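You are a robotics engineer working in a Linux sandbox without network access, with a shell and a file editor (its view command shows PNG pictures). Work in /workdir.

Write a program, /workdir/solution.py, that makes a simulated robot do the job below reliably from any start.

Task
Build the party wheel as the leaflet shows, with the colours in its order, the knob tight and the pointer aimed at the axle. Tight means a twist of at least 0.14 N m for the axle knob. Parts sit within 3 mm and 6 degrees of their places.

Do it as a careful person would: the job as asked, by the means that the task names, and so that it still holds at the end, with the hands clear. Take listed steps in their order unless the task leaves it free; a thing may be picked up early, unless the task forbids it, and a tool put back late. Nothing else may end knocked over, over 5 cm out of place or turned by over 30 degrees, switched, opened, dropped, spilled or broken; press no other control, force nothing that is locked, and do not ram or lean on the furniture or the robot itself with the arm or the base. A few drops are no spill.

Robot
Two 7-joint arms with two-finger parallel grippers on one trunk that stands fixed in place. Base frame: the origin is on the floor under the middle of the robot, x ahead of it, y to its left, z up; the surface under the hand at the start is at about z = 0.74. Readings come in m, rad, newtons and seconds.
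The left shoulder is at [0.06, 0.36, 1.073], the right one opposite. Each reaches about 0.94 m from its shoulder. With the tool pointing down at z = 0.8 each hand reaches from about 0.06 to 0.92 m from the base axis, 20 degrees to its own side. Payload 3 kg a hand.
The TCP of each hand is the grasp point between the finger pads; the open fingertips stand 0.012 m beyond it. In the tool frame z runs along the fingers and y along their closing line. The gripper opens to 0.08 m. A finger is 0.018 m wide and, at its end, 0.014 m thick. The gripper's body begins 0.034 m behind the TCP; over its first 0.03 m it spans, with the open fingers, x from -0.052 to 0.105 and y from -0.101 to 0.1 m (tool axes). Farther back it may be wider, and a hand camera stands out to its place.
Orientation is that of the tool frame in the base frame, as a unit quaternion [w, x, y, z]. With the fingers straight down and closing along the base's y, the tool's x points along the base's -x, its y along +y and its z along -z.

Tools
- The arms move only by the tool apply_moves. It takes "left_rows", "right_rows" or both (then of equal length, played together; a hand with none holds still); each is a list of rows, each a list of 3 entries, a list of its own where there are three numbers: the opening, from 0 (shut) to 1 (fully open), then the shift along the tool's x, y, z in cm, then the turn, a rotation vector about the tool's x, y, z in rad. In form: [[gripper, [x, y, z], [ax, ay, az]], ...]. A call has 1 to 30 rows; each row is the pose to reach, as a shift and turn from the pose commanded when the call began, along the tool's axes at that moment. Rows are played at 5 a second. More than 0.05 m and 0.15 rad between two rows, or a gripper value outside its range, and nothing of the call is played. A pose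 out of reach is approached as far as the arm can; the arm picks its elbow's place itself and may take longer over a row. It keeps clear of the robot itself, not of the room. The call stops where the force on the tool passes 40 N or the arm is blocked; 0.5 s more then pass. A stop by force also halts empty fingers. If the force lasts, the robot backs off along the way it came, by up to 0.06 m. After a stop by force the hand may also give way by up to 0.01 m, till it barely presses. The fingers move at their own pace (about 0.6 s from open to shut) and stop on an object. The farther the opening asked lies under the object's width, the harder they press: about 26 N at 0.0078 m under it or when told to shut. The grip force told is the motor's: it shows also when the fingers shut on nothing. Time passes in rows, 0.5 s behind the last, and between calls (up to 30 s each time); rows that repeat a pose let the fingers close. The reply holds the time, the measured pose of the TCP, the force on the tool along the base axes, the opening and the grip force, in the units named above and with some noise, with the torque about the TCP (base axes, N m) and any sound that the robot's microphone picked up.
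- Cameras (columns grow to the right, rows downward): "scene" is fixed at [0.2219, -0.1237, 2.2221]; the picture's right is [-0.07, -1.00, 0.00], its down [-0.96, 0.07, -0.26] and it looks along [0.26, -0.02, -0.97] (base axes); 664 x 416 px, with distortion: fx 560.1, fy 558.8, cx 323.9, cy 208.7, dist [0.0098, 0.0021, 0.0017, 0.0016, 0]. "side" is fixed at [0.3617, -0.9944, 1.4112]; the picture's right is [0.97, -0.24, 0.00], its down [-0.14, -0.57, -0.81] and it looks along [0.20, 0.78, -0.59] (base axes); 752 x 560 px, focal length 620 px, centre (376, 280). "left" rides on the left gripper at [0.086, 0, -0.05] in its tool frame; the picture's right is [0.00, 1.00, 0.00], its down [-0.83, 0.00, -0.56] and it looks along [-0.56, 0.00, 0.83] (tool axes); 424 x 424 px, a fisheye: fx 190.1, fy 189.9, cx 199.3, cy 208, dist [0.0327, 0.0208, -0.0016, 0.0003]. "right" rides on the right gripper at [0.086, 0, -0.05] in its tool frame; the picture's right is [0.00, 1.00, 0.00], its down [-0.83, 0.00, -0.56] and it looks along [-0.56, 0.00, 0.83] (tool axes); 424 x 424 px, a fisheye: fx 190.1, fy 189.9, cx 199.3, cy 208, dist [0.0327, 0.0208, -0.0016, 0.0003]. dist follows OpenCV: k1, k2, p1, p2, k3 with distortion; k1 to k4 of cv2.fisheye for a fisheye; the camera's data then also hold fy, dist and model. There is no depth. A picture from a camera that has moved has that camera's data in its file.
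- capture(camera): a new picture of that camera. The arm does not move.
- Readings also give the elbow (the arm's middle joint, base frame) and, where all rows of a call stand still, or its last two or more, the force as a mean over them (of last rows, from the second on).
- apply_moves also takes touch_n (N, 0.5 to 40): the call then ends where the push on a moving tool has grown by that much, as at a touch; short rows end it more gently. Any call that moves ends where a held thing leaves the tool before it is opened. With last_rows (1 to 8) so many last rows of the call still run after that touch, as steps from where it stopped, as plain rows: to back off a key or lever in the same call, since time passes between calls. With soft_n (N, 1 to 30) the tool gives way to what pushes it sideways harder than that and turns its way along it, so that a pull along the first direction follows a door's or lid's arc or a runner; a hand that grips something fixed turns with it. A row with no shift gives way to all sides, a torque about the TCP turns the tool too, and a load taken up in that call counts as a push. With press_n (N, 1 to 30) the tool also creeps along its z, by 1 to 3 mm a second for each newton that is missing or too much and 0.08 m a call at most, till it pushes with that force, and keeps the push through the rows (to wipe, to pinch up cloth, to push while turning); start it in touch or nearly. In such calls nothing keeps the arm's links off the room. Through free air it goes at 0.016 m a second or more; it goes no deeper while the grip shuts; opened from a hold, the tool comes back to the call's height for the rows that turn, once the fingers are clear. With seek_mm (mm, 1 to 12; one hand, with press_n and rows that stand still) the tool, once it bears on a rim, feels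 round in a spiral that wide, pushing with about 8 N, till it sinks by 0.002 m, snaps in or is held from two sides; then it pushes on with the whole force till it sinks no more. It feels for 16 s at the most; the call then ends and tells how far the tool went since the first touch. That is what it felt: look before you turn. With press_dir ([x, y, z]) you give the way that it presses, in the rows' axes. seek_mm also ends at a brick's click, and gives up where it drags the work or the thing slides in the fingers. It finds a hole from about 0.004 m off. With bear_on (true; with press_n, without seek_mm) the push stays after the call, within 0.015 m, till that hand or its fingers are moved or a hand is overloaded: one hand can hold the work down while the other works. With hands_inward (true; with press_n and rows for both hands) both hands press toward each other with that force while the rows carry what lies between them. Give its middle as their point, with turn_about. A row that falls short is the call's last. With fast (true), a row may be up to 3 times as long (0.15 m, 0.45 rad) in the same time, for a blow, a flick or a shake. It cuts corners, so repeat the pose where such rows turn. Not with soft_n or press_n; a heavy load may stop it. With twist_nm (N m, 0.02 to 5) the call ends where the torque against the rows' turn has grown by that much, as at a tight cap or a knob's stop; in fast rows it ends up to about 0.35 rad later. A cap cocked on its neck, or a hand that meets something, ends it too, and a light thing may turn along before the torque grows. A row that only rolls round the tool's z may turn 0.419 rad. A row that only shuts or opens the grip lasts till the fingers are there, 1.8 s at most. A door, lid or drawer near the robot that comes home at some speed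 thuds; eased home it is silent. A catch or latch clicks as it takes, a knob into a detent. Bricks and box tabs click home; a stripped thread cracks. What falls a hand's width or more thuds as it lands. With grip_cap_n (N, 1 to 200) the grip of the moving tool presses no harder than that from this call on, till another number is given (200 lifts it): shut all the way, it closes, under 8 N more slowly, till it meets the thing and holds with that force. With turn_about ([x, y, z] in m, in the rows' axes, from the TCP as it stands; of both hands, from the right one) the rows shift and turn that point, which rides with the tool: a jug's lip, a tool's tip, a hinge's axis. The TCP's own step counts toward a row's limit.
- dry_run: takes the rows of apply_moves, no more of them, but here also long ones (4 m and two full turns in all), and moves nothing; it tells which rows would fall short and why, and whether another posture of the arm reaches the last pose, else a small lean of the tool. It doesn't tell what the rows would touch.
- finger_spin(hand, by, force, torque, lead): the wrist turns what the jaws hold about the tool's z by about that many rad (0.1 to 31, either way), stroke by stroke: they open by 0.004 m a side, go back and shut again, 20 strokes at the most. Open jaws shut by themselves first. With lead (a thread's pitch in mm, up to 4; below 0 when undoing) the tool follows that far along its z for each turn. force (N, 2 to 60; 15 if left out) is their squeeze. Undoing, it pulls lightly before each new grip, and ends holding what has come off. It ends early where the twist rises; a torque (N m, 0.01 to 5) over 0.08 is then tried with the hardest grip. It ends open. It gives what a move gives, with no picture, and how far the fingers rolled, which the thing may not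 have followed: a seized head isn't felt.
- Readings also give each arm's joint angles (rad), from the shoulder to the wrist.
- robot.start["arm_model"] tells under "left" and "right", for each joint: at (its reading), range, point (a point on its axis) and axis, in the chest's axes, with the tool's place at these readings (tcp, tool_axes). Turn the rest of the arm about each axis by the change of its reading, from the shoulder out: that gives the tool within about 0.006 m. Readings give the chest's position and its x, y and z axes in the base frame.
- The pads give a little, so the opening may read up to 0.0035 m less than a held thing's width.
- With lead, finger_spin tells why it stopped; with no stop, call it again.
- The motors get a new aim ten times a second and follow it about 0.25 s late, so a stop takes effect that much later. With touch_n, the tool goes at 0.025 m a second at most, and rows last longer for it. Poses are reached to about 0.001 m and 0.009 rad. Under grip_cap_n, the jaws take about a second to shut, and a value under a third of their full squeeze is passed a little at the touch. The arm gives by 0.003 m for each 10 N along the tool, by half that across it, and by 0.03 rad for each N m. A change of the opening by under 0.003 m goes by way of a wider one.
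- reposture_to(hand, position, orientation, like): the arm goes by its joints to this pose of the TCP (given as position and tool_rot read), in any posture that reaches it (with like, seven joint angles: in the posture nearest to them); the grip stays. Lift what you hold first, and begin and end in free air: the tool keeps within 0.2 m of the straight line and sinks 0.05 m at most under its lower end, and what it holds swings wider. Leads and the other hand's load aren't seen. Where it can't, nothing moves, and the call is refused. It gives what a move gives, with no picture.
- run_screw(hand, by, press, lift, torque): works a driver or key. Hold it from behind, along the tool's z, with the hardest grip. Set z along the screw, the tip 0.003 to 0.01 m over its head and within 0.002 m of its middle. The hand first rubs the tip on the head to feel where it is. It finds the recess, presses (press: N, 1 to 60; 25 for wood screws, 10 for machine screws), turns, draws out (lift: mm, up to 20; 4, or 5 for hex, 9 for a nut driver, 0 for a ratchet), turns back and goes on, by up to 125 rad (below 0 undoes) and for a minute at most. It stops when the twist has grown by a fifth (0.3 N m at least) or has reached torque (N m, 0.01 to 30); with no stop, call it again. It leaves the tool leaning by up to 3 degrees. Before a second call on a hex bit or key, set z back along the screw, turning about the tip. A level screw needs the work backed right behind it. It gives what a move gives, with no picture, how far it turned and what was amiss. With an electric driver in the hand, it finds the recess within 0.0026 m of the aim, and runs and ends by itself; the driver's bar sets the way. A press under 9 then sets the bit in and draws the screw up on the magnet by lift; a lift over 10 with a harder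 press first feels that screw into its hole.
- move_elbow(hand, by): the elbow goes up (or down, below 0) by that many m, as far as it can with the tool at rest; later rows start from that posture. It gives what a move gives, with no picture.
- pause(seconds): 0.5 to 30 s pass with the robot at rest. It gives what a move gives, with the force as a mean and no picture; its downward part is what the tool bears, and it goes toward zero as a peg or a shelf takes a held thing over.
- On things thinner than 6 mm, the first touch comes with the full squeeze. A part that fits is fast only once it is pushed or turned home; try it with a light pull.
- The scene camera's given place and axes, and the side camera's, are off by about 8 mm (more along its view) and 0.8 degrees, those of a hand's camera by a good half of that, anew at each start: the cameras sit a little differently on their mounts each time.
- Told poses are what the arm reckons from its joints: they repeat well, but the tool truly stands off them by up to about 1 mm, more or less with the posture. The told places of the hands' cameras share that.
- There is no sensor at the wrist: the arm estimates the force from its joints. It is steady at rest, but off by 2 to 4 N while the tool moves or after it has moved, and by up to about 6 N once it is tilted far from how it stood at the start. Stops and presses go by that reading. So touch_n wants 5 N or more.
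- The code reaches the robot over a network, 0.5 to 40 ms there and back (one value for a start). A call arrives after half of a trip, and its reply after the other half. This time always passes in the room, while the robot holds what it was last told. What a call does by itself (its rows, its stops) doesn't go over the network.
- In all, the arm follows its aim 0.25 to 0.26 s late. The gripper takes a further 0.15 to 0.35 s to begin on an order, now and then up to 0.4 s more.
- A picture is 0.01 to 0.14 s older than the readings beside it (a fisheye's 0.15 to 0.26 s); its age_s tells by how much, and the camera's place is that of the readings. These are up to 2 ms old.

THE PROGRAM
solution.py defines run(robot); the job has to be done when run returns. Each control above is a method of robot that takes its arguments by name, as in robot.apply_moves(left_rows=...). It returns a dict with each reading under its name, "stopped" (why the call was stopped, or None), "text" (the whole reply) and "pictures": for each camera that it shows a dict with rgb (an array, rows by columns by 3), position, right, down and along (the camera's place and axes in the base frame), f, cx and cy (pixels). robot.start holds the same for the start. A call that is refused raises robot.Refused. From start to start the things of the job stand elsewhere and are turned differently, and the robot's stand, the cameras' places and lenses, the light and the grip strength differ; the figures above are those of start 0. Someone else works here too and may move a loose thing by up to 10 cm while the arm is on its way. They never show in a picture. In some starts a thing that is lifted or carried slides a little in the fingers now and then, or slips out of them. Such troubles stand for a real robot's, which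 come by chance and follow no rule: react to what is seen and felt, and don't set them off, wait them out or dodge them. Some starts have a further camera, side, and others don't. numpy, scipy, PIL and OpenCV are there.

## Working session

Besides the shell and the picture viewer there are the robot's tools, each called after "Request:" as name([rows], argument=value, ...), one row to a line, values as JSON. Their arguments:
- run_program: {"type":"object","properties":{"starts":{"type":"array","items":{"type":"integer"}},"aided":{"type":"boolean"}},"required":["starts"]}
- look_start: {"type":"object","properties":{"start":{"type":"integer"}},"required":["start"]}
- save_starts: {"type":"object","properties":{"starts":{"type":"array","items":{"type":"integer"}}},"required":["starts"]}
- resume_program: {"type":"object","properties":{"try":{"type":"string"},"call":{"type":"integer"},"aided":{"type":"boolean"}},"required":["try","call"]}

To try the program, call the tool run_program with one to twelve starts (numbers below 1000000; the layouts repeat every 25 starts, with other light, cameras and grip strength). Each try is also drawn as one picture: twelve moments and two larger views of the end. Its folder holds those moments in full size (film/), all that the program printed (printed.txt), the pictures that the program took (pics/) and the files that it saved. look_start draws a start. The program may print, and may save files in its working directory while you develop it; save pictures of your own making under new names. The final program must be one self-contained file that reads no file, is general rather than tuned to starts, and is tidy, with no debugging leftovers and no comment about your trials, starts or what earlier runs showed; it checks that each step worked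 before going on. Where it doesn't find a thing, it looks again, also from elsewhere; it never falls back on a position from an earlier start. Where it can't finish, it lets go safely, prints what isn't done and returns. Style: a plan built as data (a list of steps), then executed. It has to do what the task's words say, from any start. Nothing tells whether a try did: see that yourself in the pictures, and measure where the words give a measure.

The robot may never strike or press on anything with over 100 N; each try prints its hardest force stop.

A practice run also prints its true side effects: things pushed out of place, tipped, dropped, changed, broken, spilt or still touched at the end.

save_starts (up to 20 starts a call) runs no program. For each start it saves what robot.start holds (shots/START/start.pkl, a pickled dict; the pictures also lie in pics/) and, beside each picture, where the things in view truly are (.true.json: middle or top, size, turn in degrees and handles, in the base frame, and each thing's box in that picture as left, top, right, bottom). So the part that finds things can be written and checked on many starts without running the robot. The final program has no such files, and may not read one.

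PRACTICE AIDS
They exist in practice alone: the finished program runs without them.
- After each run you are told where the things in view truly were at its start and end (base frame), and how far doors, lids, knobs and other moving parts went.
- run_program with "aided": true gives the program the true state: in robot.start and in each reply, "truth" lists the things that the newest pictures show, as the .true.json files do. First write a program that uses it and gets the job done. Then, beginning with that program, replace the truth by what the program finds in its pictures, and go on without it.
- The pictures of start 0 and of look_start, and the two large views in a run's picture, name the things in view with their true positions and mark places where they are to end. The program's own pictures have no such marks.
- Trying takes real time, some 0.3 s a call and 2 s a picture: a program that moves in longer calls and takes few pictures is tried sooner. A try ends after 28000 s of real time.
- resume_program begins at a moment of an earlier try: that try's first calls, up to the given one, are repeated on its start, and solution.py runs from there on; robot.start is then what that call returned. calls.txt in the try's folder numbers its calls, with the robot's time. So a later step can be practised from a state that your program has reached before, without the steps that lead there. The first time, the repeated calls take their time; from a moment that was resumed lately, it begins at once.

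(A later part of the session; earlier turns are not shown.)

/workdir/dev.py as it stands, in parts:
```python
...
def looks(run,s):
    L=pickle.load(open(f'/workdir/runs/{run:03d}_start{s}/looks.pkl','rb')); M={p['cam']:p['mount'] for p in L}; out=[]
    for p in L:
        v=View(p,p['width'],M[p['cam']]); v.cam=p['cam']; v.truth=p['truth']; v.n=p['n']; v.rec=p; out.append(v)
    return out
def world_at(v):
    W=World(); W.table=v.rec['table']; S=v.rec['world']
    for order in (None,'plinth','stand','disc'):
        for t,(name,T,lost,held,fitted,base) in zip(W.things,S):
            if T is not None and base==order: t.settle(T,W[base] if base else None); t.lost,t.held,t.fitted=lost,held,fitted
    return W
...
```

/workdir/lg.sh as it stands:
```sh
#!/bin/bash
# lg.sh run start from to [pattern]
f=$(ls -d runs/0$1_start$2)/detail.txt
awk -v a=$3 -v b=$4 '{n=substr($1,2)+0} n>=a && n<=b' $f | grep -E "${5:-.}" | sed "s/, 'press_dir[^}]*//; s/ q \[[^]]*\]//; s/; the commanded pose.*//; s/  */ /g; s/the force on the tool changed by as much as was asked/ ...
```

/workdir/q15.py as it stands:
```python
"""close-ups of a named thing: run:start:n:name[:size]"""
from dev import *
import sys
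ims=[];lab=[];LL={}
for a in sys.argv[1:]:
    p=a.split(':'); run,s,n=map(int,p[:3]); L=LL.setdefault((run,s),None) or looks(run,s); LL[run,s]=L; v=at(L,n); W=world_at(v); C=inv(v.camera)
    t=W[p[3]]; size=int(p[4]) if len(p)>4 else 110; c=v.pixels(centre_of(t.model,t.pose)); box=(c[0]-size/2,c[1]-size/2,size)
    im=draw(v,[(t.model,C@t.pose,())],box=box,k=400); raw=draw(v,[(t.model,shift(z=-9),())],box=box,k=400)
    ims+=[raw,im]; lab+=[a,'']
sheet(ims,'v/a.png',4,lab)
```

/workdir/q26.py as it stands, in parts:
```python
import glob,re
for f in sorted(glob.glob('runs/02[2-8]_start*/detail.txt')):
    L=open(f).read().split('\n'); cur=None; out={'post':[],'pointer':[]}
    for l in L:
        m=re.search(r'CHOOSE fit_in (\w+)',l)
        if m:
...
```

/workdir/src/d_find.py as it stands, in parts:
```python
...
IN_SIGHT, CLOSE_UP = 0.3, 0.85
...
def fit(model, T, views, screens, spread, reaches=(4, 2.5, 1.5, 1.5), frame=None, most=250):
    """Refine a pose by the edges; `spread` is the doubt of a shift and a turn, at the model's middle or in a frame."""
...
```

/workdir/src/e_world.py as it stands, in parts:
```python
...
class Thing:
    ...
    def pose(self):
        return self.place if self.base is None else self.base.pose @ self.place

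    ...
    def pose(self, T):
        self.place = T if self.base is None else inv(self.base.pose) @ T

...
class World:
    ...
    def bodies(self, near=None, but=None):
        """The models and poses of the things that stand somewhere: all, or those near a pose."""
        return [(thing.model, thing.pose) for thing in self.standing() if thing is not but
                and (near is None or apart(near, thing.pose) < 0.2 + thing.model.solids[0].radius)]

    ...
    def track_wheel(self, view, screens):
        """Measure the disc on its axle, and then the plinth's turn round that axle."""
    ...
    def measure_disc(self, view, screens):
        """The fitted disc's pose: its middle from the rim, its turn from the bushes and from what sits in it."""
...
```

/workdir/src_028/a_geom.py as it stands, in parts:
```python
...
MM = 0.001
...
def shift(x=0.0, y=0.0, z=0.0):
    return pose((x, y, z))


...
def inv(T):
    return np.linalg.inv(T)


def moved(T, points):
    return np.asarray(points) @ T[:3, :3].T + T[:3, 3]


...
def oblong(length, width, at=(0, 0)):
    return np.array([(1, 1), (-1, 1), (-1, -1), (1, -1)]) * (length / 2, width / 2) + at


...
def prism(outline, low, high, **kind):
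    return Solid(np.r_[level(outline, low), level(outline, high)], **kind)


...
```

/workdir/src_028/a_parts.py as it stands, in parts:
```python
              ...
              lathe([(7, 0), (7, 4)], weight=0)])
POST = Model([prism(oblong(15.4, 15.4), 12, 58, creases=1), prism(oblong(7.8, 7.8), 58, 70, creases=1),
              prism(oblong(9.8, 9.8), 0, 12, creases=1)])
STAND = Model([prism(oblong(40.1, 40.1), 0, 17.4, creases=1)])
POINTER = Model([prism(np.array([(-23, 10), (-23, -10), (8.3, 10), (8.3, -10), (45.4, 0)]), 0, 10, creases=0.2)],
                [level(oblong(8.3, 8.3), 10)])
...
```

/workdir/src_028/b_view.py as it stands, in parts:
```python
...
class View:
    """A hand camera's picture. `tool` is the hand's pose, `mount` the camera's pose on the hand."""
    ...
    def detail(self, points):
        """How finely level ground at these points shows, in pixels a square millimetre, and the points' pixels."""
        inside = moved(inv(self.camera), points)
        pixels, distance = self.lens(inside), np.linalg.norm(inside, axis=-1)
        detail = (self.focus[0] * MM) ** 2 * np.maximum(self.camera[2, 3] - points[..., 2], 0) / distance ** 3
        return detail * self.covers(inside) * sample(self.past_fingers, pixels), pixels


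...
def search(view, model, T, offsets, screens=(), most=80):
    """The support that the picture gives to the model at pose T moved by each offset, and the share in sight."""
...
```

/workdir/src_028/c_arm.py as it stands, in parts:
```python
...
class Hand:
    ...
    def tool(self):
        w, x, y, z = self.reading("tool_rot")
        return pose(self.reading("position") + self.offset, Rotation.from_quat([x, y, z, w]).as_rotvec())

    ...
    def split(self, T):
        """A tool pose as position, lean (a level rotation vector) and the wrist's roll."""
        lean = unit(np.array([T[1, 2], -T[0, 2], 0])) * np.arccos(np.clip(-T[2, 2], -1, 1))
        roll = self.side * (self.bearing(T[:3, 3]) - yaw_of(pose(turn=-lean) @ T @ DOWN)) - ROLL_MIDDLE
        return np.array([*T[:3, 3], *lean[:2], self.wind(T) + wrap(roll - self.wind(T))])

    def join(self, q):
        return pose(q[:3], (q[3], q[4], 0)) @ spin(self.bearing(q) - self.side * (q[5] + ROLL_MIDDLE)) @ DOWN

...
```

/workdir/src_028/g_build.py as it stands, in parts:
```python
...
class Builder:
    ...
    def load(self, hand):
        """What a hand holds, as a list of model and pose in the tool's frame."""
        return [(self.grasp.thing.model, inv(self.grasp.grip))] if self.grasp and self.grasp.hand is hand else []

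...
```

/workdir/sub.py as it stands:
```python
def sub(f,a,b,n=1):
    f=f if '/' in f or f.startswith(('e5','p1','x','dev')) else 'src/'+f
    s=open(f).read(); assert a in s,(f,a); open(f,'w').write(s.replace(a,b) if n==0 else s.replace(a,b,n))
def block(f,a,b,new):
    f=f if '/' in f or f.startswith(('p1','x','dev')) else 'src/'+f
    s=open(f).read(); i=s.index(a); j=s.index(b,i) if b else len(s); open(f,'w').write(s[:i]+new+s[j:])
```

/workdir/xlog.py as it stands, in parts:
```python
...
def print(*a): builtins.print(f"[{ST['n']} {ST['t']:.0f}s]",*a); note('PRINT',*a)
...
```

View /workdir/v/a.png

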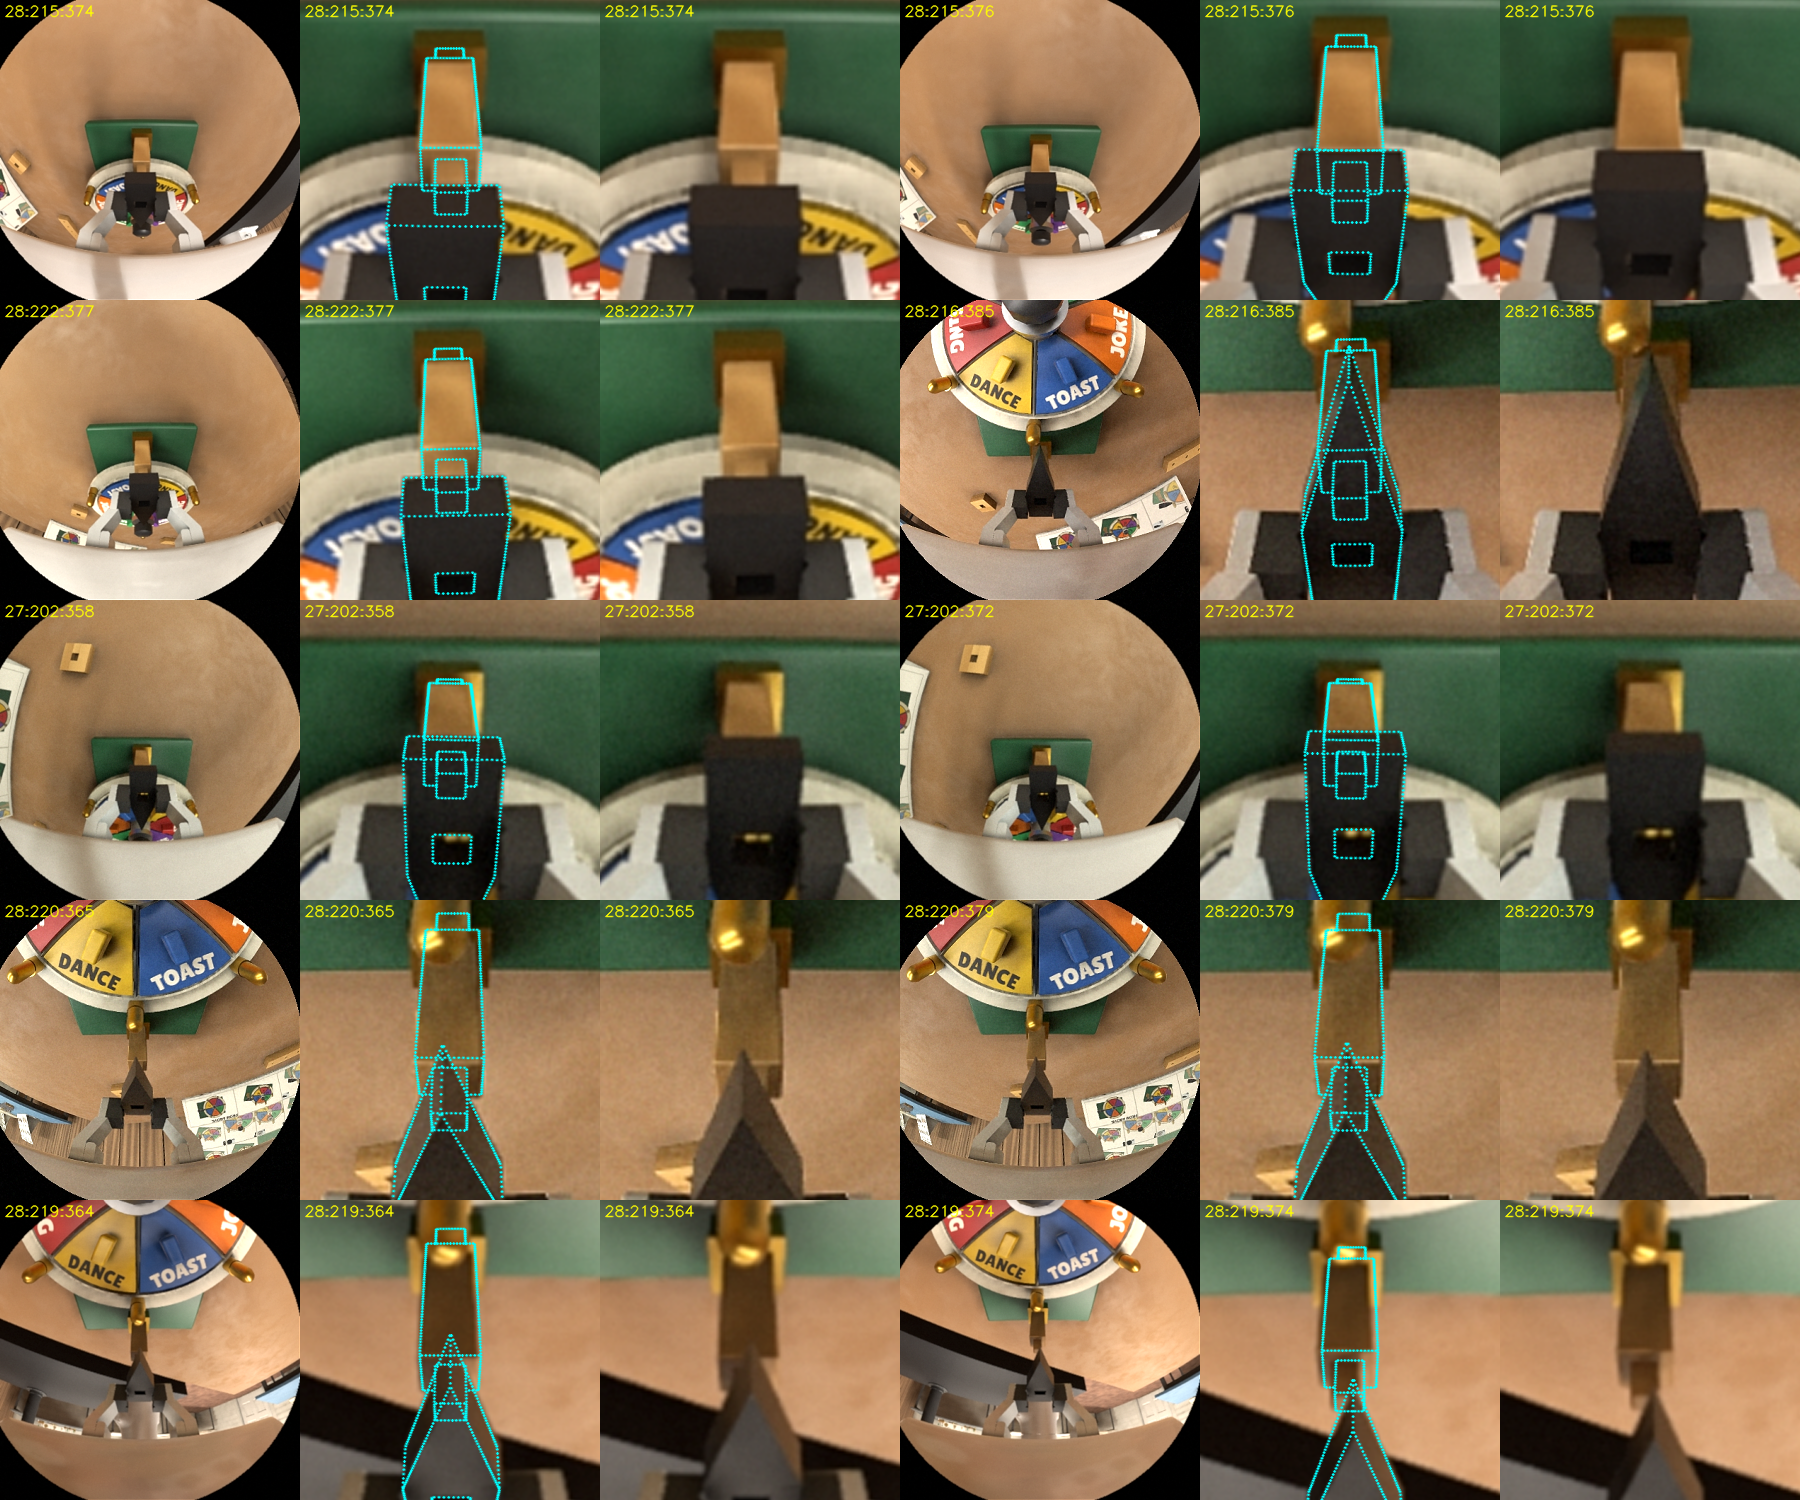

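```bash
cd /workdir && python - <<'E'
from sub import sub
sub('a_parts.py','prism(oblong(15.4, 15.4), 12, 58, creases=1)','prism(oblong(15.4, 15.4), 14, 58, creases=1)')
sub('a_parts.py','prism(oblong(9.8, 9.8), 0, 12, creases=1)','prism(oblong(9.8, 9.8), 0, 14, creases=1)')
E
cat > q27.py <<'E'
from dev import *
import re,sys
for f in sorted(glob.glob('runs/02[2-8]_start*/detail.txt')):
    run,s=int(f[5:8]),int(f[14:17]); T=open(f).read().split('\n'); cur=None; ev=[]; lk=[]; seek=False
    for l in T:
        m=re.search(r'CHOOSE fit_in (\w+)',l)
        if m: cur=m.group(1)
        if cur!='pointer': continue
        n=int(l[1:].split()[0]) if l.startswith('[') else 0
        if 'hold pointer C' in l and not seek: lk.append(n)
        if 'seek_mm' in l: seek=True
        if 'insert' in l: ev.append((lk[-2:],('seek ' if seek else '')+l.split()[-1])); lk=[]; seek=False
    if not ev or run<23: continue
    P=pickle.load(open(f.replace('detail.txt','looks.pkl'),'rb')); M={p['cam']:p['mount'] for p in P}
    for ns,res in ev:
        out=[]
        i=max(k for k,p in enumerate(P) if p['n']==ns[-1])
        vv=View(P[i+1],P[i+1]['width'],M[P[i+1]['cam']]); vv.rec=P[i+1]; W=world_at(vv); post=W['post']; F=W['plinth'].pose[:3,:3]; P0=post.pose
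        top=lambda T: moved(T,np.array([0,0,.07])); off=lambda T:'%4.1f %4.1f'%tuple((1000*(top(T)-top(P0))@F)[:2])
        for n in ns:
            W=world_at(vv); post=W['post']
            p=next(p for p in P if p['n']==n); v=View(p,p['width'],M[p['cam']]); h=p['held']
            held=[(POINTER,v.tool@inv(h[2]))]; scr=held+W.bodies(post.pose,post)
            S,sup=fit(POST,P0,[v],scr,(MM,MM,0,0,0,0),(3,2,1.5,1.5))
            fd=W.measure_disc(v,held); IN_SIGHT=0.1; W.track_wheel(v,held); IN_SIGHT=0.3
            out.append('post %.2f %s disc %.2f/%.2f %s'%(sup[0],off(S),fd.score,fd.sight,off(post.pose)))
        print(run,s,ns,res.ljust(11),' | '.join(out),flush=True)
E
OMP_NUM_THREADS=1 python q27.py
```

```text
26 153 [379, 381] True        post 0.00  0.0  0.0 disc 0.53/0.86  0.3  0.2 | post 0.00  0.0  0.0 disc 0.53/0.90  0.0 -0.0
27 202 [358, 360] seek False  post 0.63  0.6  0.7 disc 0.46/0.21  0.0  0.0 | post 0.60  0.6  0.7 disc 0.42/0.16  0.0  0.0
27 202 [372, 374] True        post 0.50  0.6  0.3 disc 0.46/0.19  0.0  0.0 | post 0.52  0.4  0.0 disc 0.42/0.16  0.0  0.0
27 204 [371, 373] True        post 0.53 -0.1  0.4 disc 0.51/0.44  0.1 -0.2 | post 0.36  0.0  0.7 disc 0.53/0.43 -0.0 -0.0
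27 206 [391, 393] True        post 0.52 -0.5  0.5 disc 0.57/0.36  0.2 -0.1 | post 0.55 -0.7  0.2 disc 0.55/0.39  0.0 -0.0
27 207 [386, 388] True        post 0.74 -0.5  0.4 disc 0.50/0.36 -0.1  0.0 | post 0.76 -0.3  0.2 disc 0.46/0.34  0.0 -0.0
27 211 [403, 405] True        post 0.77 -0.3  0.4 disc 0.56/0.31  0.0  0.2 | post 0.79 -0.6  0.4 disc 0.55/0.34 -0.0 -0.0
28 215 [374, 376] True        post 0.74 -0.4  0.3 disc 0.57/0.33  0.0 -0.1 | post 0.77 -0.6  0.1 disc 0.51/0.33 -0.0 -0.0
28 216 [383, 385] seek True   post 0.30  0.5  0.4 disc 0.51/0.48 -0.1  0.2 | post 0.33 -0.1  0.2 disc 0.47/0.48  0.0  0.1
28 217 [411, 413] True        post 0.78  0.0  0.4 disc 0.57/0.36 -0.0  0.4 | post 0.77  0.0  0.1 disc 0.53/0.38  0.1  0.0
28 219 [364, 366] seek False  post 0.61  0.5 -0.7 disc 0.56/0.28  0.0  0.0 | post 0.69  0.3 -0.5 disc 0.55/0.28  0.0  0.0
28 219 [376, 378] seek False  post 0.63  0.4 -1.1 disc 0.54/0.27  0.0  0.0 | post 0.67 -0.0 -1.0 disc 0.52/0.29  0.0  0.0
28 220 [365, 367] seek False  post 0.40  0.7 -0.0 disc 0.59/0.27  0.0  0.0 | post 0.46  0.5  0.3 disc 0.59/0.27  0.0  0.0
28 220 [379, 381] True        post 0.32 -0.2 -0.7 disc 0.59/0.28  0.0  0.0 | post 0.38  0.2 -0.1 disc 0.59/0.27  0.0  0.0
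28 222 [377, 379] True        post 0.76  0.3  0.3 disc 0.54/0.31  0.3  0.2 | post 0.78  0.0  0.3 disc 0.50/0.34  0.0 -0.0
```

```bash
cd /workdir && python - <<'E'
s=open('q27.py').read()
s=s.replace('import re,sys','import re,sys,dev').replace('IN_SIGHT=0.1;','dev.IN_SIGHT=0.1;').replace('; IN_SIGHT=0.3','; dev.IN_SIGHT=0.3')
s=s.replace("""            out.append('post %.2f %s disc %.2f/%.2f %s'%(sup[0],off(S),fd.score,fd.sight,off(post.pose)))""",
"""            scr=held+W.bodies(post.pose,post); S2,sup=fit(POST,post.pose,[v],scr,(.5*MM,.5*MM,0,.015,.015,0),(3,2,1.5,1.5),frame=post.pose@shift(z=.014))
            out.append('post %s disc %.2f %s lean %.2f %s'%(off(S),fd.sight,off(post.pose),sup[0],off(S2)))""")
s=s.replace("if not ev or run<23: continue","if not ev: continue").replace("        i=max(k for k,p in enumerate(P) if p['n']==ns[-1])","        if not any(p['n']==ns[-1] for p in P): continue\n        i=max(k for k,p in enumerate(P) if p['n']==ns[-1])")
open('q27.py','w').write(s)
E
OMP_NUM_THREADS=1 python q27.py; sed -n '/^def adjust/,/^def /p' src/b_view.py
```

```text
22 153 [360, 362] True        post  0.0  0.0 disc 0.85  0.2  0.2 lean 0.00  0.2  0.2 | post  0.0  0.0 disc 0.90 -0.0  0.0 lean 0.00 -0.0  0.0
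22 159 [371, 373] True        post  0.3  0.3 disc 0.36  0.0  0.2 lean 0.71  0.4  0.3 | post  0.4  0.3 disc 0.41  0.0 -0.0 lean 0.71  0.5  0.4
22 168 [376, 378] True        post  0.0  0.4 disc 0.33  0.4 -0.2 lean 0.71  0.1  0.2 | post -0.2  0.6 disc 0.38  0.0  0.0 lean 0.71 -0.2  0.3
22 171 [380, 382] True        post -0.1 -0.5 disc 0.45 -0.2 -0.3 lean 0.40 -0.2 -0.5 | post -0.0 -0.1 disc 0.46 -0.0 -0.0 lean 0.45 -0.1 -0.1
22 173 [363, 365] seek False  post  0.8 -0.4 disc 0.31  0.3  0.1 lean 0.61  0.9 -0.4 | post  0.5 -0.4 disc 0.36  0.0 -0.0 lean 0.71  0.6 -0.6
22 173 [375, 377] True        post  0.8  0.2 disc 0.33  0.4  0.3 lean 0.77  0.9  0.2 | post  0.3  0.1 disc 0.34 -0.0  0.0 lean 0.77  0.4  0.1
26 153 [379, 381] True        post  0.0  0.0 disc 0.86  0.3  0.2 lean 0.00  0.3  0.2 | post  0.0  0.0 disc 0.90  0.0 -0.0 lean 0.00  0.0 -0.0
27 202 [358, 360] seek False  post  0.6  0.7 disc 0.21  0.1 -0.1 lean 0.66  1.0  1.1 | post  0.6  0.7 disc 0.16 -0.1  0.0 lean 0.61  0.6  1.0
27 202 [372, 374] True        post  0.6  0.3 disc 0.19  0.5  0.0 lean 0.45  0.6  0.2 | post  0.4  0.0 disc 0.16  0.2 -0.1 lean 0.52  0.4  0.0
27 204 [371, 373] True        post -0.1  0.4 disc 0.44  0.1 -0.2 lean 0.54 -0.1  0.7 | post  0.0  0.7 disc 0.43 -0.0 -0.0 lean 0.35 -0.0  0.8
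27 206 [391, 393] True        post -0.5  0.5 disc 0.36  0.2 -0.1 lean 0.48 -0.0  0.5 | post -0.7  0.2 disc 0.39  0.0 -0.0 lean 0.55 -0.4  0.4
27 207 [386, 388] True        post -0.5  0.4 disc 0.36 -0.1  0.0 lean 0.74 -0.5  0.3 | post -0.3  0.2 disc 0.34  0.0 -0.0 lean 0.76 -0.2  0.2
27 211 [403, 405] True        post -0.3  0.4 disc 0.31  0.0  0.2 lean 0.77 -0.2  0.5 | post -0.6  0.4 disc 0.34 -0.0 -0.0 lean 0.79 -0.5  0.7
28 215 [374, 376] True        post -0.4  0.3 disc 0.33  0.0 -0.1 lean 0.72 -0.3  0.3 | post -0.6  0.1 disc 0.33 -0.0 -0.0 lean 0.77 -0.5 -0.0
28 216 [383, 385] seek True   post  0.5  0.4 disc 0.48 -0.1  0.2 lean 0.30  0.2  0.4 | post -0.1  0.2 disc 0.48  0.0  0.1 lean 0.33 -0.0  0.3
28 217 [411, 413] True        post  0.0  0.4 disc 0.36 -0.0  0.4 lean 0.78  0.1  0.5 | post  0.0  0.1 disc 0.38  0.1  0.0 lean 0.77  0.1  0.2
28 219 [364, 366] seek False  post  0.5 -0.7 disc 0.28  0.2 -1.4 lean 0.61  0.8 -0.6 | post  0.3 -0.5 disc 0.28  0.2 -1.0 lean 0.69  0.4 -0.3
28 219 [376, 378] seek False  post  0.4 -1.1 disc 0.27  0.2 -1.5 lean 0.63  0.7 -1.1 | post -0.0 -1.0 disc 0.29  0.5 -1.2 lean 0.70  0.4 -0.8
28 220 [365, 367] seek False  post  0.7 -0.0 disc 0.27  2.3 -0.7 lean 0.47  2.8  0.2 | post  0.5  0.3 disc 0.27  1.8 -0.4 lean 0.50  1.9  0.3
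28 220 [379, 381] True        post -0.2 -0.7 disc 0.28  2.1 -0.6 lean 0.42  2.1  0.1 | post  0.2 -0.1 disc 0.27  1.9 -0.4 lean 0.49  1.9  0.3
28 222 [377, 379] True        post  0.3  0.3 disc 0.31  0.3  0.2 lean 0.75  0.4  0.3 | post  0.0  0.3 disc 0.34  0.0 -0.0 lean 0.78  0.1  0.3
def adjust(scene, spread, reaches=(4, 2.5, 1.5, 1.5)):
    """Fit numbers x (zero give or take `spread`) so that the models' edges meet the pictures' edges.

    scene(x) lists (view, model, pose in the camera, screens). Returns x and each entry's support.
    """
    spread = np.asarray(spread, float)
    x = np.zeros(len(spread))
    for reach in reaches:
        entries = scene(x)
        sights = [Sight(*entry) for entry in entries]
        matches = [s.match(entry[2], reach) for s, entry in zip(sights, entries)]
        weight = np.concatenate([m[2] for m in matches])

        def misses(y):
            return np.concatenate([((s.view.lens(moved(entry[2], s.points)) - at) * normals).sum(1)
                                   for s, entry, (at, normals, _) in zip(sights, scene(y), matches)])

        miss = misses(x)
        J = np.array([(misses(x + d) - miss) / 1e-3 for d in np.diag(spread) * 1e-3]).T
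        step = np.zeros(len(x))
        for _ in range(6):
            W = J.T * weight / (1 + ((miss + J @ step) / (0.25 * reach)) ** 2)
            step = -np.linalg.solve(W @ J + np.eye(len(x)), W @ miss + x / spread)
        x = x + step * spread
    return x, [s.support(*s.lines(entry[2])) for s, entry in zip(sights, scene(x))]


def grid(reach, step, axes=2):
```

```bash
cd /workdir && W=200 ./lg.sh 28 217 360 404; OMP_NUM_THREADS=1 python q15.py 28:217:371:pointer 28:217:380:pointer 28:217:383:pointer 28:217:387:pointer 28:217:392:pointer 28:217:403:pointer
```

```text
[360 785s] look right pointer s0.65 d1.3/-0.0 
[361 787s] r 2 [ 819.1 -403.2 49.9] F [0.1 1.1 0.7] w 33.5 
[362 789s] r 8 {'touch_n': 10} [ 818.8 -403.3 14.2] F [-1.2 0.8 1.4] w 33.5 
[363 790s] r 1 [ 818.8 -403.3 14.3] F [-0.7 0.7 1.4] w 19.2 
[364 790s] hold pointer J [ 0.1 -0. -0.4] [ 0. -0.1 -0.1] vs 0
[365 792s] r 4 [ 818.2 -404.1 64.3] F [-0.2 1. 2.2] w 19.2 
[366 796s] r 18 [ 585.1 -171.7 117.3] F [-1.7 -1.4 1.5] w 0.0 heard: thud | row 16: the held thing left the tool
[366 796s] PRINT pointer onto the post: the right arm stopped: row 16: the held thing left the tool
[366 796s] PRINT pointer onto the post: the pointer slipped out of the fingers
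[367 797s] r 4 [ 586.3 -172.2 167. ] F [-0.3 -0.1 0.3] w 0.0 
[368 798s] r 3 [ 557.8 -180.9 200.2] F [1. 0. 3.5] w 79.8 
[369 798s] look right 
[369 798s] PRINT found pointer [ 672.9 -266.5 0. ] tilt 0 
[370 798s] CHOOSE fit_in pointer right at [ 672.9 -266.5 0. ] lean 0 roll 36 cost 0.0 slack 0.176 to [ 523.2 -110.4]
[371 802s] r 6 [ 672.6 -267.9 65.1] F [ 2. 0.8 -1.1] w 34.0 
[372 802s] look right pointer s0.24 d4.6/-7.6 
[373 804s] r 3 [ 669.5 -262.7 49.9] F [2. 0.4 2.1] w 34.0 
[374 806s] r 8 {'touch_n': 10} [ 669.3 -263.2 13.9] F [ 0.3 -0.1 2. ] w 34.0 
[375 808s] r 1 [ 669.4 -263.2 14. ] F [ 0.2 -0.1 1.5] w 9.7 
[376 809s] r 1 [ 669.4 -263.2 14. ] F [ 0.1 -0.3 1.3] w 33.8 
[376 809s] PRINT pointer onto the post: the fingers did not close on the pointer as they should
[377 810s] r 4 [ 669.4 -263.6 64.1] F [ 1.3 3.1 -1.2] w 33.8 
[378 812s] r 5 [ 638.8 -267.3 200.4] F [0.9 1. 0.6] w 79.5 
[379 812s] look right 
[380 816s] r 13 [ 666.8 -233.5 199.1] F [-1.7 -1.6 1.9] w 79.5 
[381 816s] look right 
[382 823s] r 25 [ 680.3 -292. 200.6] F [-0.9 -0.7 0.4] w 79.5 
[383 823s] look right 
[383 823s] weigh pointer 3 0.56 [ 672.9 -259.9 4.8] tilt 0 
[383 823s] weigh pointer 3 0.26 [ 601.7 -120. 22.8] tilt 0 
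[384 841s] r 4 [ 672.9 -260.4 95. ] F [1.5 1.4 1.4] w 79.5 
[385 841s] look right 
[386 846s] r 14 [ 672.9 -260. 94.3] F [ 1. -0.1 0. ] w 79.5 
[387 846s] look right 
[388 850s] r 14 [ 673.2 -259.4 95.2] F [-0.1 0.4 2.6] w 79.5 
[389 850s] look right 
[389 850s] weigh pointer 6 0.48 [ 672.9 -261.6 10. ] tilt 36 
[389 850s] PRINT found pointer [ 666.9 -262.3 6.5] tilt 36 
[390 850s] CHOOSE tow pointer right at [ 666.9 -262.3 6.5] lean 0 roll 39 cost 0.0 slack 0.151 to [ 632.4 -179.2]
[390 850s] PRINT tow pointer
[391 858s] r 18 [ 705.6 -295.6 85.4] F [-1. 0.6 1.2] w 79.5 
[392 858s] look right pointer s0.33 d2.2/6.6 
[393 861s] r 4 [ 709.5 -291.8 42.9] F [ 0.3 -0.4 1.2] w 79.5 
[394 862s] r 6 {'touch_n': 6} [ 709.1 -292.7 32.8] F [ 0.7 -0.1 1.2] w 79.5 
[395 864s] r 5 {'press_n': 8} [ 702. -271.4 32.4] F [ 0.6 -3.1 8.3] w 79.5 
[396 866s] r 5 {'press_n': 8} [ 692.3 -250.5 32.3] F [ 0.6 -2.8 9.5] w 79.5 
[397 867s] r 5 {'press_n': 8} [ 682.5 -228.3 32.5] F [ 1.9 -2.6 8.2] w 79.3 
[398 869s] r 5 {'press_n': 8} [ 674.7 -206.9 29.9] F [ 1.1 -0.6 1.1] w 79.5 
[399 870s] r 4 [ 674.9 -207.1 79.9] F [-0.6 1.2 -0.3] w 79.5 
[400 872s] r 6 [ 602.6 -188. 199.9] F [0.1 0.5 0.8] w 79.5 
[401 872s] look right 
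[401 872s] PRINT found pointer [ 643.8 -197.7 0. ] tilt 0 
[402 872s] CHOOSE fit_in pointer right at [ 643.8 -197.7 0. ] lean 0 roll 22 cost 0.6 slack 0.190 to [ 523. -110.5]
[403 875s] r 5 [ 644.2 -198.2 64.4] F [0.7 1.3 1.8] w 34.3 
[404 875s] look right pointer s0.70 d0.3/0.2 
```

View /workdir/v/a.png

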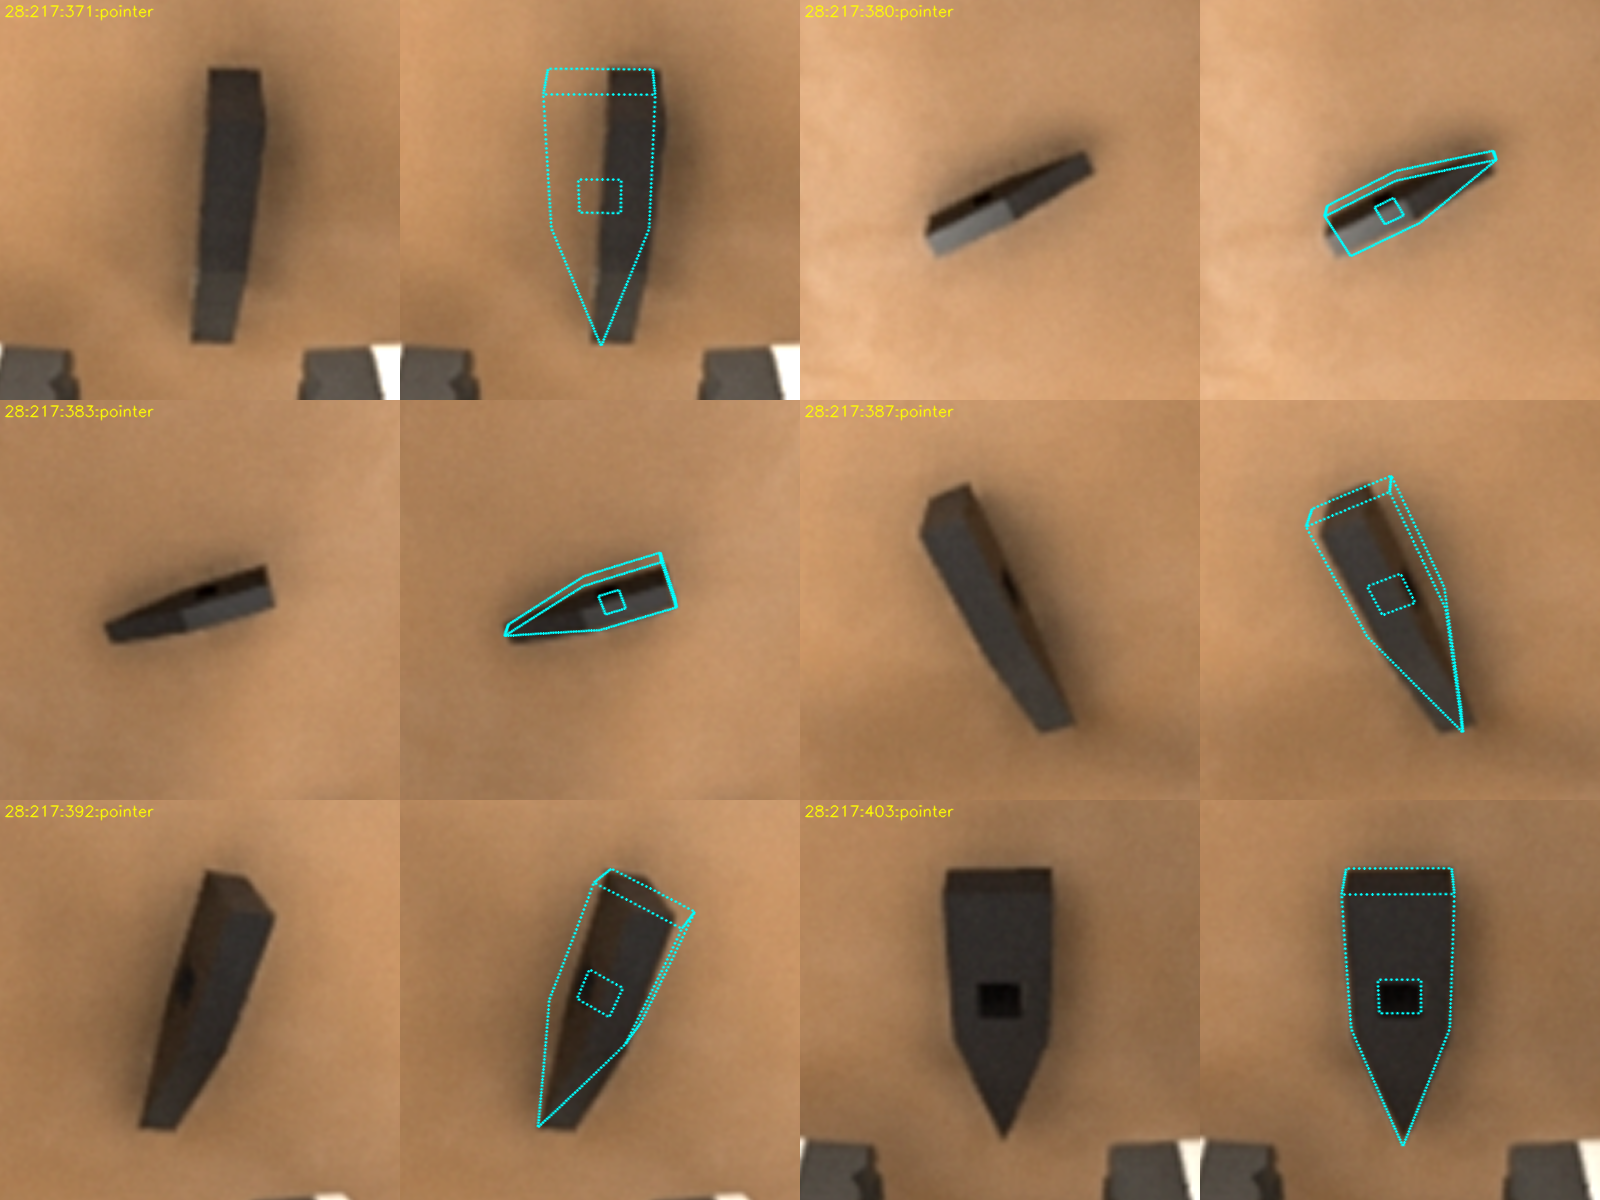

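```bash
cd /workdir && grep -h -H "slipped out" runs/0{1[7-9],2[0-9]}_start*/printed.txt | sed 's/runs\///; s/\/printed.txt//' | awk '{print}' | cut -c1-120; cat src/f_plan.py
```

```text
020_start110:[228 380s] pegs into the rim: the peg slipped out of the fingers
020_start110:[252 418s] pegs into the rim: the peg slipped out of the fingers
020_start133:[140 255s] wedges into the disc: the yellow wedge slipped out of the fingers
021_start138:[50 101s] disc onto the axle: the disc slipped out of the fingers
022_start159:[31 75s] ring onto the axle: the ring slipped out of the fingers
022_start162:[159 284s] wedges into the disc: the green wedge slipped out of the fingers
022_start168:[252 472s] pegs into the rim: the peg slipped out of the fingers
024_start162:[324 531s] pegs into the rim: the peg slipped out of the fingers
024_start162:[366 646s] pegs into the rim: the peg slipped out of the fingers
024_start162:[390 718s] pegs into the rim: the peg slipped out of the fingers
025_start153:[380 799s] pointer onto the post: the pointer slipped out of the fingers
027_start206:[115 206s] wedges into the disc: the green wedge slipped out of the fingers
027_start206:[378 787s] pointer onto the post: the pointer slipped out of the fingers
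027_start214:[32 79s] ring onto the axle: the ring slipped out of the fingers
028_start217:[366 796s] pointer onto the post: the pointer slipped out of the fingers


# ---------------------------------------------------------------- choosing grasps and ways

HOVER = shift(z=0.05)
PLAY, LEEWAY = 0.014, 0.0015
LEANS, STEEPEST = np.radians([0, 15, 25, 35, 45, -15, -26]), np.radians(55)
WORK_MIDDLE = np.array([0.55, 0.0, TABLE_Z])
ROOM_LIMITS = np.array([1.1, 0.65])
ANY_TURN = [spin(np.radians(a)) for a in range(0, 360, 15)]


def all_round(width):
    return dict.fromkeys(range(0, 360, 15), width)


# For each part: the point between the pads, and its width for each turn of the hand (mm and degrees).
GRIPS = {RING: ((0, 0, 14.8), all_round(39.8)),
         DISC: ((0, 0, 28), all_round(32)),
         WEDGE: ((-2, 0, 21.7), {0: 9, 180: 9, 90: 18.3, 270: 18.3}),
         PEG: ((0, 0, 27), all_round(11.6)),
         WASHER: ((0, 0, 14.5), all_round(38)),
         KNOB: ((0, 0, 18), all_round(29.4)),
         POST: ((0, 0, 50), dict.fromkeys((0, 90, 180, 270), 15.4)),
         POINTER: ((0, 0, 14.5), {0: 20, 180: 20})}


class Room:
    """What a hand and its load have to keep clear of."""

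    def __init__(self, bodies, leeway=0.0):
        self.leeway = leeway
        self.cloud = np.concatenate([np.zeros((0, 3))] + [moved(T, model.cloud) for model, T in bodies])
        self.large = [(model, inv(T), moved(T, model.corners)) for model, T in bodies
                      if model.solids[0].radius > 0.03]

    def clearance(self, bodies, table=True):
        gaps = [0.03]
        for model, T in bodies:
            corners = moved(T, model.corners)
            low, high = corners.min(0) - 0.03, corners.max(0) + 0.03
            near = self.cloud[((self.cloud > low) & (self.cloud < high)).all(1)]
            gaps.append(model.distance(moved(inv(T), near)).min(initial=1))
            gaps += [m.distance(moved(S, corners)).min() for m, S, bounds in self.large
                     if (bounds.max(0) > low).all() and (bounds.min(0) < high).all()]
            gaps.append((ROOM_LIMITS - corners[:, :2]).min())
            if table:
                gaps.append(corners[:, 2].min() - TABLE_Z)
        return min(gaps)

    def strain(self, hand, T, opening):
        """How awkward a pose is for a hand; infinite where it can't be taken."""
        slack, wind, across = hand.slack(T), abs(hand.wind(T)), -hand.side * T[1, 3]
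        outward, ease = T[:2, 2] @ unit(T[:2, 3] - hand.shoulder[:2]), 50 * self.leeway
        if (slack < 0.005 - self.leeway or wind > ROLL_REACH + ease or across > 0.36 + 5 * self.leeway
                or (T[2, 2] > ease - 0.65 and outward > 0.4 and slack > 0.04)):
            return np.inf
        body, fingers = self.clearance(hand.body(T)), self.clearance(hand.fingers(T, opening), table=False)
        if min(body - 3 * MM, fingers - 1.2 * MM) < -self.leeway:
            return np.inf
        tightness = np.maximum(0, 1 - np.array([slack / 0.05, body / 0.02, fingers / 0.008])) ** 2
        return tightness @ (2, 3, 2) + (wind / 2.5) ** 4 + 3 * max(0, across - 0.1) + 10 * slack * max(0, outward)

    def way(self, hand, goal, load=()):
        """Stations that lead a hand and its load to a goal past everything."""
        def clearance(T):
            return self.clearance(hand.body(T) + hand.fingers(T, hand.opening) + [(m, T @ S) for m, S in load])

        def raised(T, z, back):
            return shift(*(back * unit(hand.shoulder[:2] - T[:2, 3])), max(0, z - T[2, 3])) @ T

        start, ways = hand.tool, []
        wanted = min(0.02, clearance(start) - MM, clearance(goal) - MM)
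        top = max(start[2, 3], goal[2, 3])
        detours = [[raised(start, z, 0), raised(start, z, back), raised(goal, z, back), raised(goal, z, 0), goal]
                   for back in (0, 0.1) for z in (top, top + 0.04, top + 0.1)]
        for stations in [[goal], *detours]:
            stations = [T for T, after in zip(stations, stations[1:] + [None])
                        if after is None or not (np.allclose(T, after) or np.allclose(T, start))]
            poses = hand.route(stations, 0.02)
            if min(hand.slack(T) for T in poses) > min(0.003, hand.slack(start) - MM):
                ways.append((min(clearance(T) for T in poses), stations))
                if ways[-1][0] >= wanted:
                    break
        gap, stations = max(ways, key=lambda way: way[0], default=(-1, None))
        if gap < min(wanted, 5 * MM):
            raise Trouble(f"there is no clear way for the {hand.name} hand")
        return stations


@dataclass
class Grasp:
    """A hand's hold on a thing: `grip` is the tool's pose in the thing's frame."""
    thing: Thing
    hand: Hand
    grip: np.ndarray
    width: float
    cost: float
    play: float = PLAY
    taken: np.ndarray = None

    def sag(self, T):
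        """How much lower than at first the thing now hangs in the fingers, when it has this pose."""
        return (T @ (self.grip - self.taken))[2, 3]

    @property
    def opening(self):
        return min(FULL_WIDTH, self.width + self.play)


def grasps(thing, T, hands, room, cramped=False):
    """The ways to take a thing that lies in this pose, easiest first. Cramped ways are tried if there is no other."""
    point, widths = GRIPS[thing.model]
    point, floor = moved(T, np.array(point) * MM), moved(T, thing.model.corners)[:, 2].min()
    play, skews, leans = (PLAY / 2, (0, -5, 5), [*LEANS, STEEPEST]) if cramped else (PLAY, (0,), LEANS)
    own, found = Room([(thing.model, T)]), []
    for (turn, width), skew, lean in itertools.product(widths.items(), skews, leans):
        closing = (T @ spin(np.radians(turn + skew)))[:3, 1]
        depth = FINGER_TIP * np.cos(lean) + FINGER_HALF * abs(np.sin(lean))
        tool = (shift(point[0], point[1], depth + max(point[2] - FINGER_TIP, floor + 1.5 * MM))
                @ spin(np.arctan2(-closing[0], closing[1])) @ DOWN @ pitch(lean))
        if abs(closing[2]) < 0.36 and own.clearance([(PALM, tool)]) > 3 * MM:
            for hand in hands:
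                cost = (room.strain(hand, tool, width * MM + play) + abs(lean) * (2 if lean > 0 else 3)
                        + 4 * abs(closing[2]) + 0.05 * abs(skew) + 0.3 * apart(hand.tool, tool))
                found += [Grasp(thing, hand, inv(T) @ tool, width * MM, cost, play)] if cost < np.inf else []
    return sorted(found, key=lambda grasp: grasp.cost) if found or cramped else grasps(thing, T, hands, room, True)


def touches(thing, hands, room):
    """The ways to set one fingertip of the open hand on top of a thing, easiest first."""
    body, *rest = thing.model.solids
    corners = moved(thing.pose, body.corners)
    top = corners[corners[:, 2] > corners[:, 2].max() - 0.1 * MM]
    middle = np.r_[centre_of(thing.model, thing.pose)[:2], top[0, 2]]
    spots = [middle, *(middle + 0.75 * (top[np.unique((top[:, :2] @ circle(1, 8).T).argmax(0))] - middle))]
    own, found = Room([(Model(rest), thing.pose)] if rest else []), []
    for spot, turn, lean, side, hand in itertools.product(spots, ANY_TURN, LEANS, (1, -1), hands):
        tip = shift(-FINGER_HALF * np.sign(lean), side * (FULL_WIDTH / 2 + 7 * MM), FINGER_TIP)
        tool = pose(spot) @ turn @ DOWN @ pitch(lean) @ inv(tip)
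        cost = room.strain(hand, tool, FULL_WIDTH) + abs(lean) + 20 * np.linalg.norm(spot - middle)
        gap = own.clearance(hand.fingers(tool, FULL_WIDTH), table=False) if cost < np.inf else -1
        if gap > -1.5 * MM:
            found.append(Grasp(thing, hand, inv(thing.pose) @ tool, FULL_WIDTH, cost + 500 * max(0, 3 * MM - gap)))
    return sorted(found, key=lambda grasp: grasp.cost)


def tows(thing, hands, room):
    """(cost, grasp, goal) for drawing a thing over the table to a place where it can be taken."""
    T, ends, found = thing.pose, [], []
    wanted = min(5 * MM, room.clearance([(thing.model, T)], table=False) - 0.5 * MM)
    for way in level(circle(0.01, 16), 0):
        path = list(itertools.takewhile(lambda S: room.clearance([(thing.model, S)], table=False) > wanted,
                                        (pose(k * way) @ T for k in range(1, 10))))
        if len(path) > 2 and apart(path[-1], pose(WORK_MIDDLE)) < apart(T, pose(WORK_MIDDLE)) + 0.04:
            picks = grasps(thing, path[-1], hands, room)
            ends.append((picks[0].cost if picks else 9 + 20 * apart(path[-1], pose(WORK_MIDDLE)), path))
    for grasp in touches(thing, hands, room)[:12]:
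        for cost, path in sorted(ends, key=lambda end: end[0]):
            if all(room.strain(grasp.hand, S @ grasp.grip, FULL_WIDTH) < grasp.cost + 2 for S in path):
                found.append((grasp.cost + cost, grasp, path[-1]))
                break
    return sorted(found, key=lambda tow: tow[0])


def hauls(thing, handle, wheel, others, hands):
    """(cost, grasp, goal) for sliding the wheel by a part on its axle, away from a thing that lies too close to it."""
    def slid(S, but=None):
        return [(part.model, S @ part.pose) for part in wheel if part is not but]

    around, raised = Room(others + [(thing.model, thing.pose)]), shift(z=4 * MM if handle.model is DISC else 0)
    holds = grasps(handle, raised @ handle.pose, hands, Room(others + slid(np.eye(4), handle)))[:6]
    wanted, found = min(0.015, around.clearance(slid(np.eye(4))[:2], table=False) - MM), []
    for way in level(circle(0.01, 16), 0):
        for k in range(1, 14):
            S = pose(k * way)
            axle = (S @ handle.pose)[:2, 3]
            if around.clearance(slid(S)[:2], table=False) < wanted or (np.abs(axle - (0.55, -0.1)) > (0.15, 0.3)).any():
                break
            picks = grasps(thing, thing.pose, hands, Room(others + slid(S))) if k % 4 == 1 and k > 1 else []
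            for hold in holds if picks else []:
                if around.strain(hold.hand, S @ raised @ handle.pose @ hold.grip, hold.opening) < np.inf:
                    grip = inv(handle.pose) @ raised @ handle.pose @ hold.grip
                    found.append((hold.cost + picks[0].cost + 0.4 * k, replace(hold, grip=grip), S @ handle.pose))
                    break
    return sorted(found, key=lambda haul: haul[0])


class Goals:
    """The poses in which a thing may be put, and how awkward each is with a given grasp."""

    def __init__(self, poses, room, straight=False):
        self.poses, self.room, self.straight, self.known = poses, room, straight, {}

    def ranked(self, grasp):
        """(cost, index) of the goals that can be reached, easiest first."""
        costs = []
        for tool in np.array(self.poses) @ grasp.grip:
            key = (grasp.hand.name, grasp.width, tuple(tool.round(4).ravel()))
                lean = np.arcsin(np.clip(tool[2, 0], -1, 1))
                self.known[key] = (np.inf if self.straight and abs(lean) > 0.1 else
                                   self.room.strain(grasp.hand, tool, grasp.opening) + max(lean, -8 * lean))
            costs.append(self.known[key])
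        return sorted((cost, i) for i, cost in enumerate(costs) if cost < np.inf)

    def transfers(self, picks, margin=1.0):
        """(cost, grasp, goal) for the easiest ways to bring a thing to one of the goals."""
        found = []
        for grasp in picks:
            if found and grasp.cost > min(cost for cost, _, _ in found) + margin:
                break
            found += [(grasp.cost + cost, grasp, self.poses[i]) for cost, i in self.ranked(grasp)[:2]]
        return sorted(found, key=lambda transfer: transfer[0])


def free_spots(model, room, near, count):
    """Places on the open table for a thing, well clear of the others and not far from a pose."""
    spots = [shift(x, y, TABLE_Z) for x in np.arange(0.38, 0.76, 0.04) for y in np.arange(-0.5, 0.37, 0.04)]
    radius = radius_of(model, np.eye(4))
    gaps = [np.linalg.norm(room.cloud[:, :2] - T[:2, 3], axis=1).min(initial=1) - radius for T in spots]
    spots = [(apart(T, near) + 3 * max(0, 0.07 - gap), T) for T, gap in zip(spots, gaps)
             if gap > 0.025 and room.clearance([(model, T)], table=False) > 0.02]
    chosen = []
    for _, T in sorted(spots, key=lambda spot: spot[0]):
        if len(chosen) < count and all(apart(T, other) > 0.07 for other in chosen):
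            chosen.append(T)
    return chosen
```

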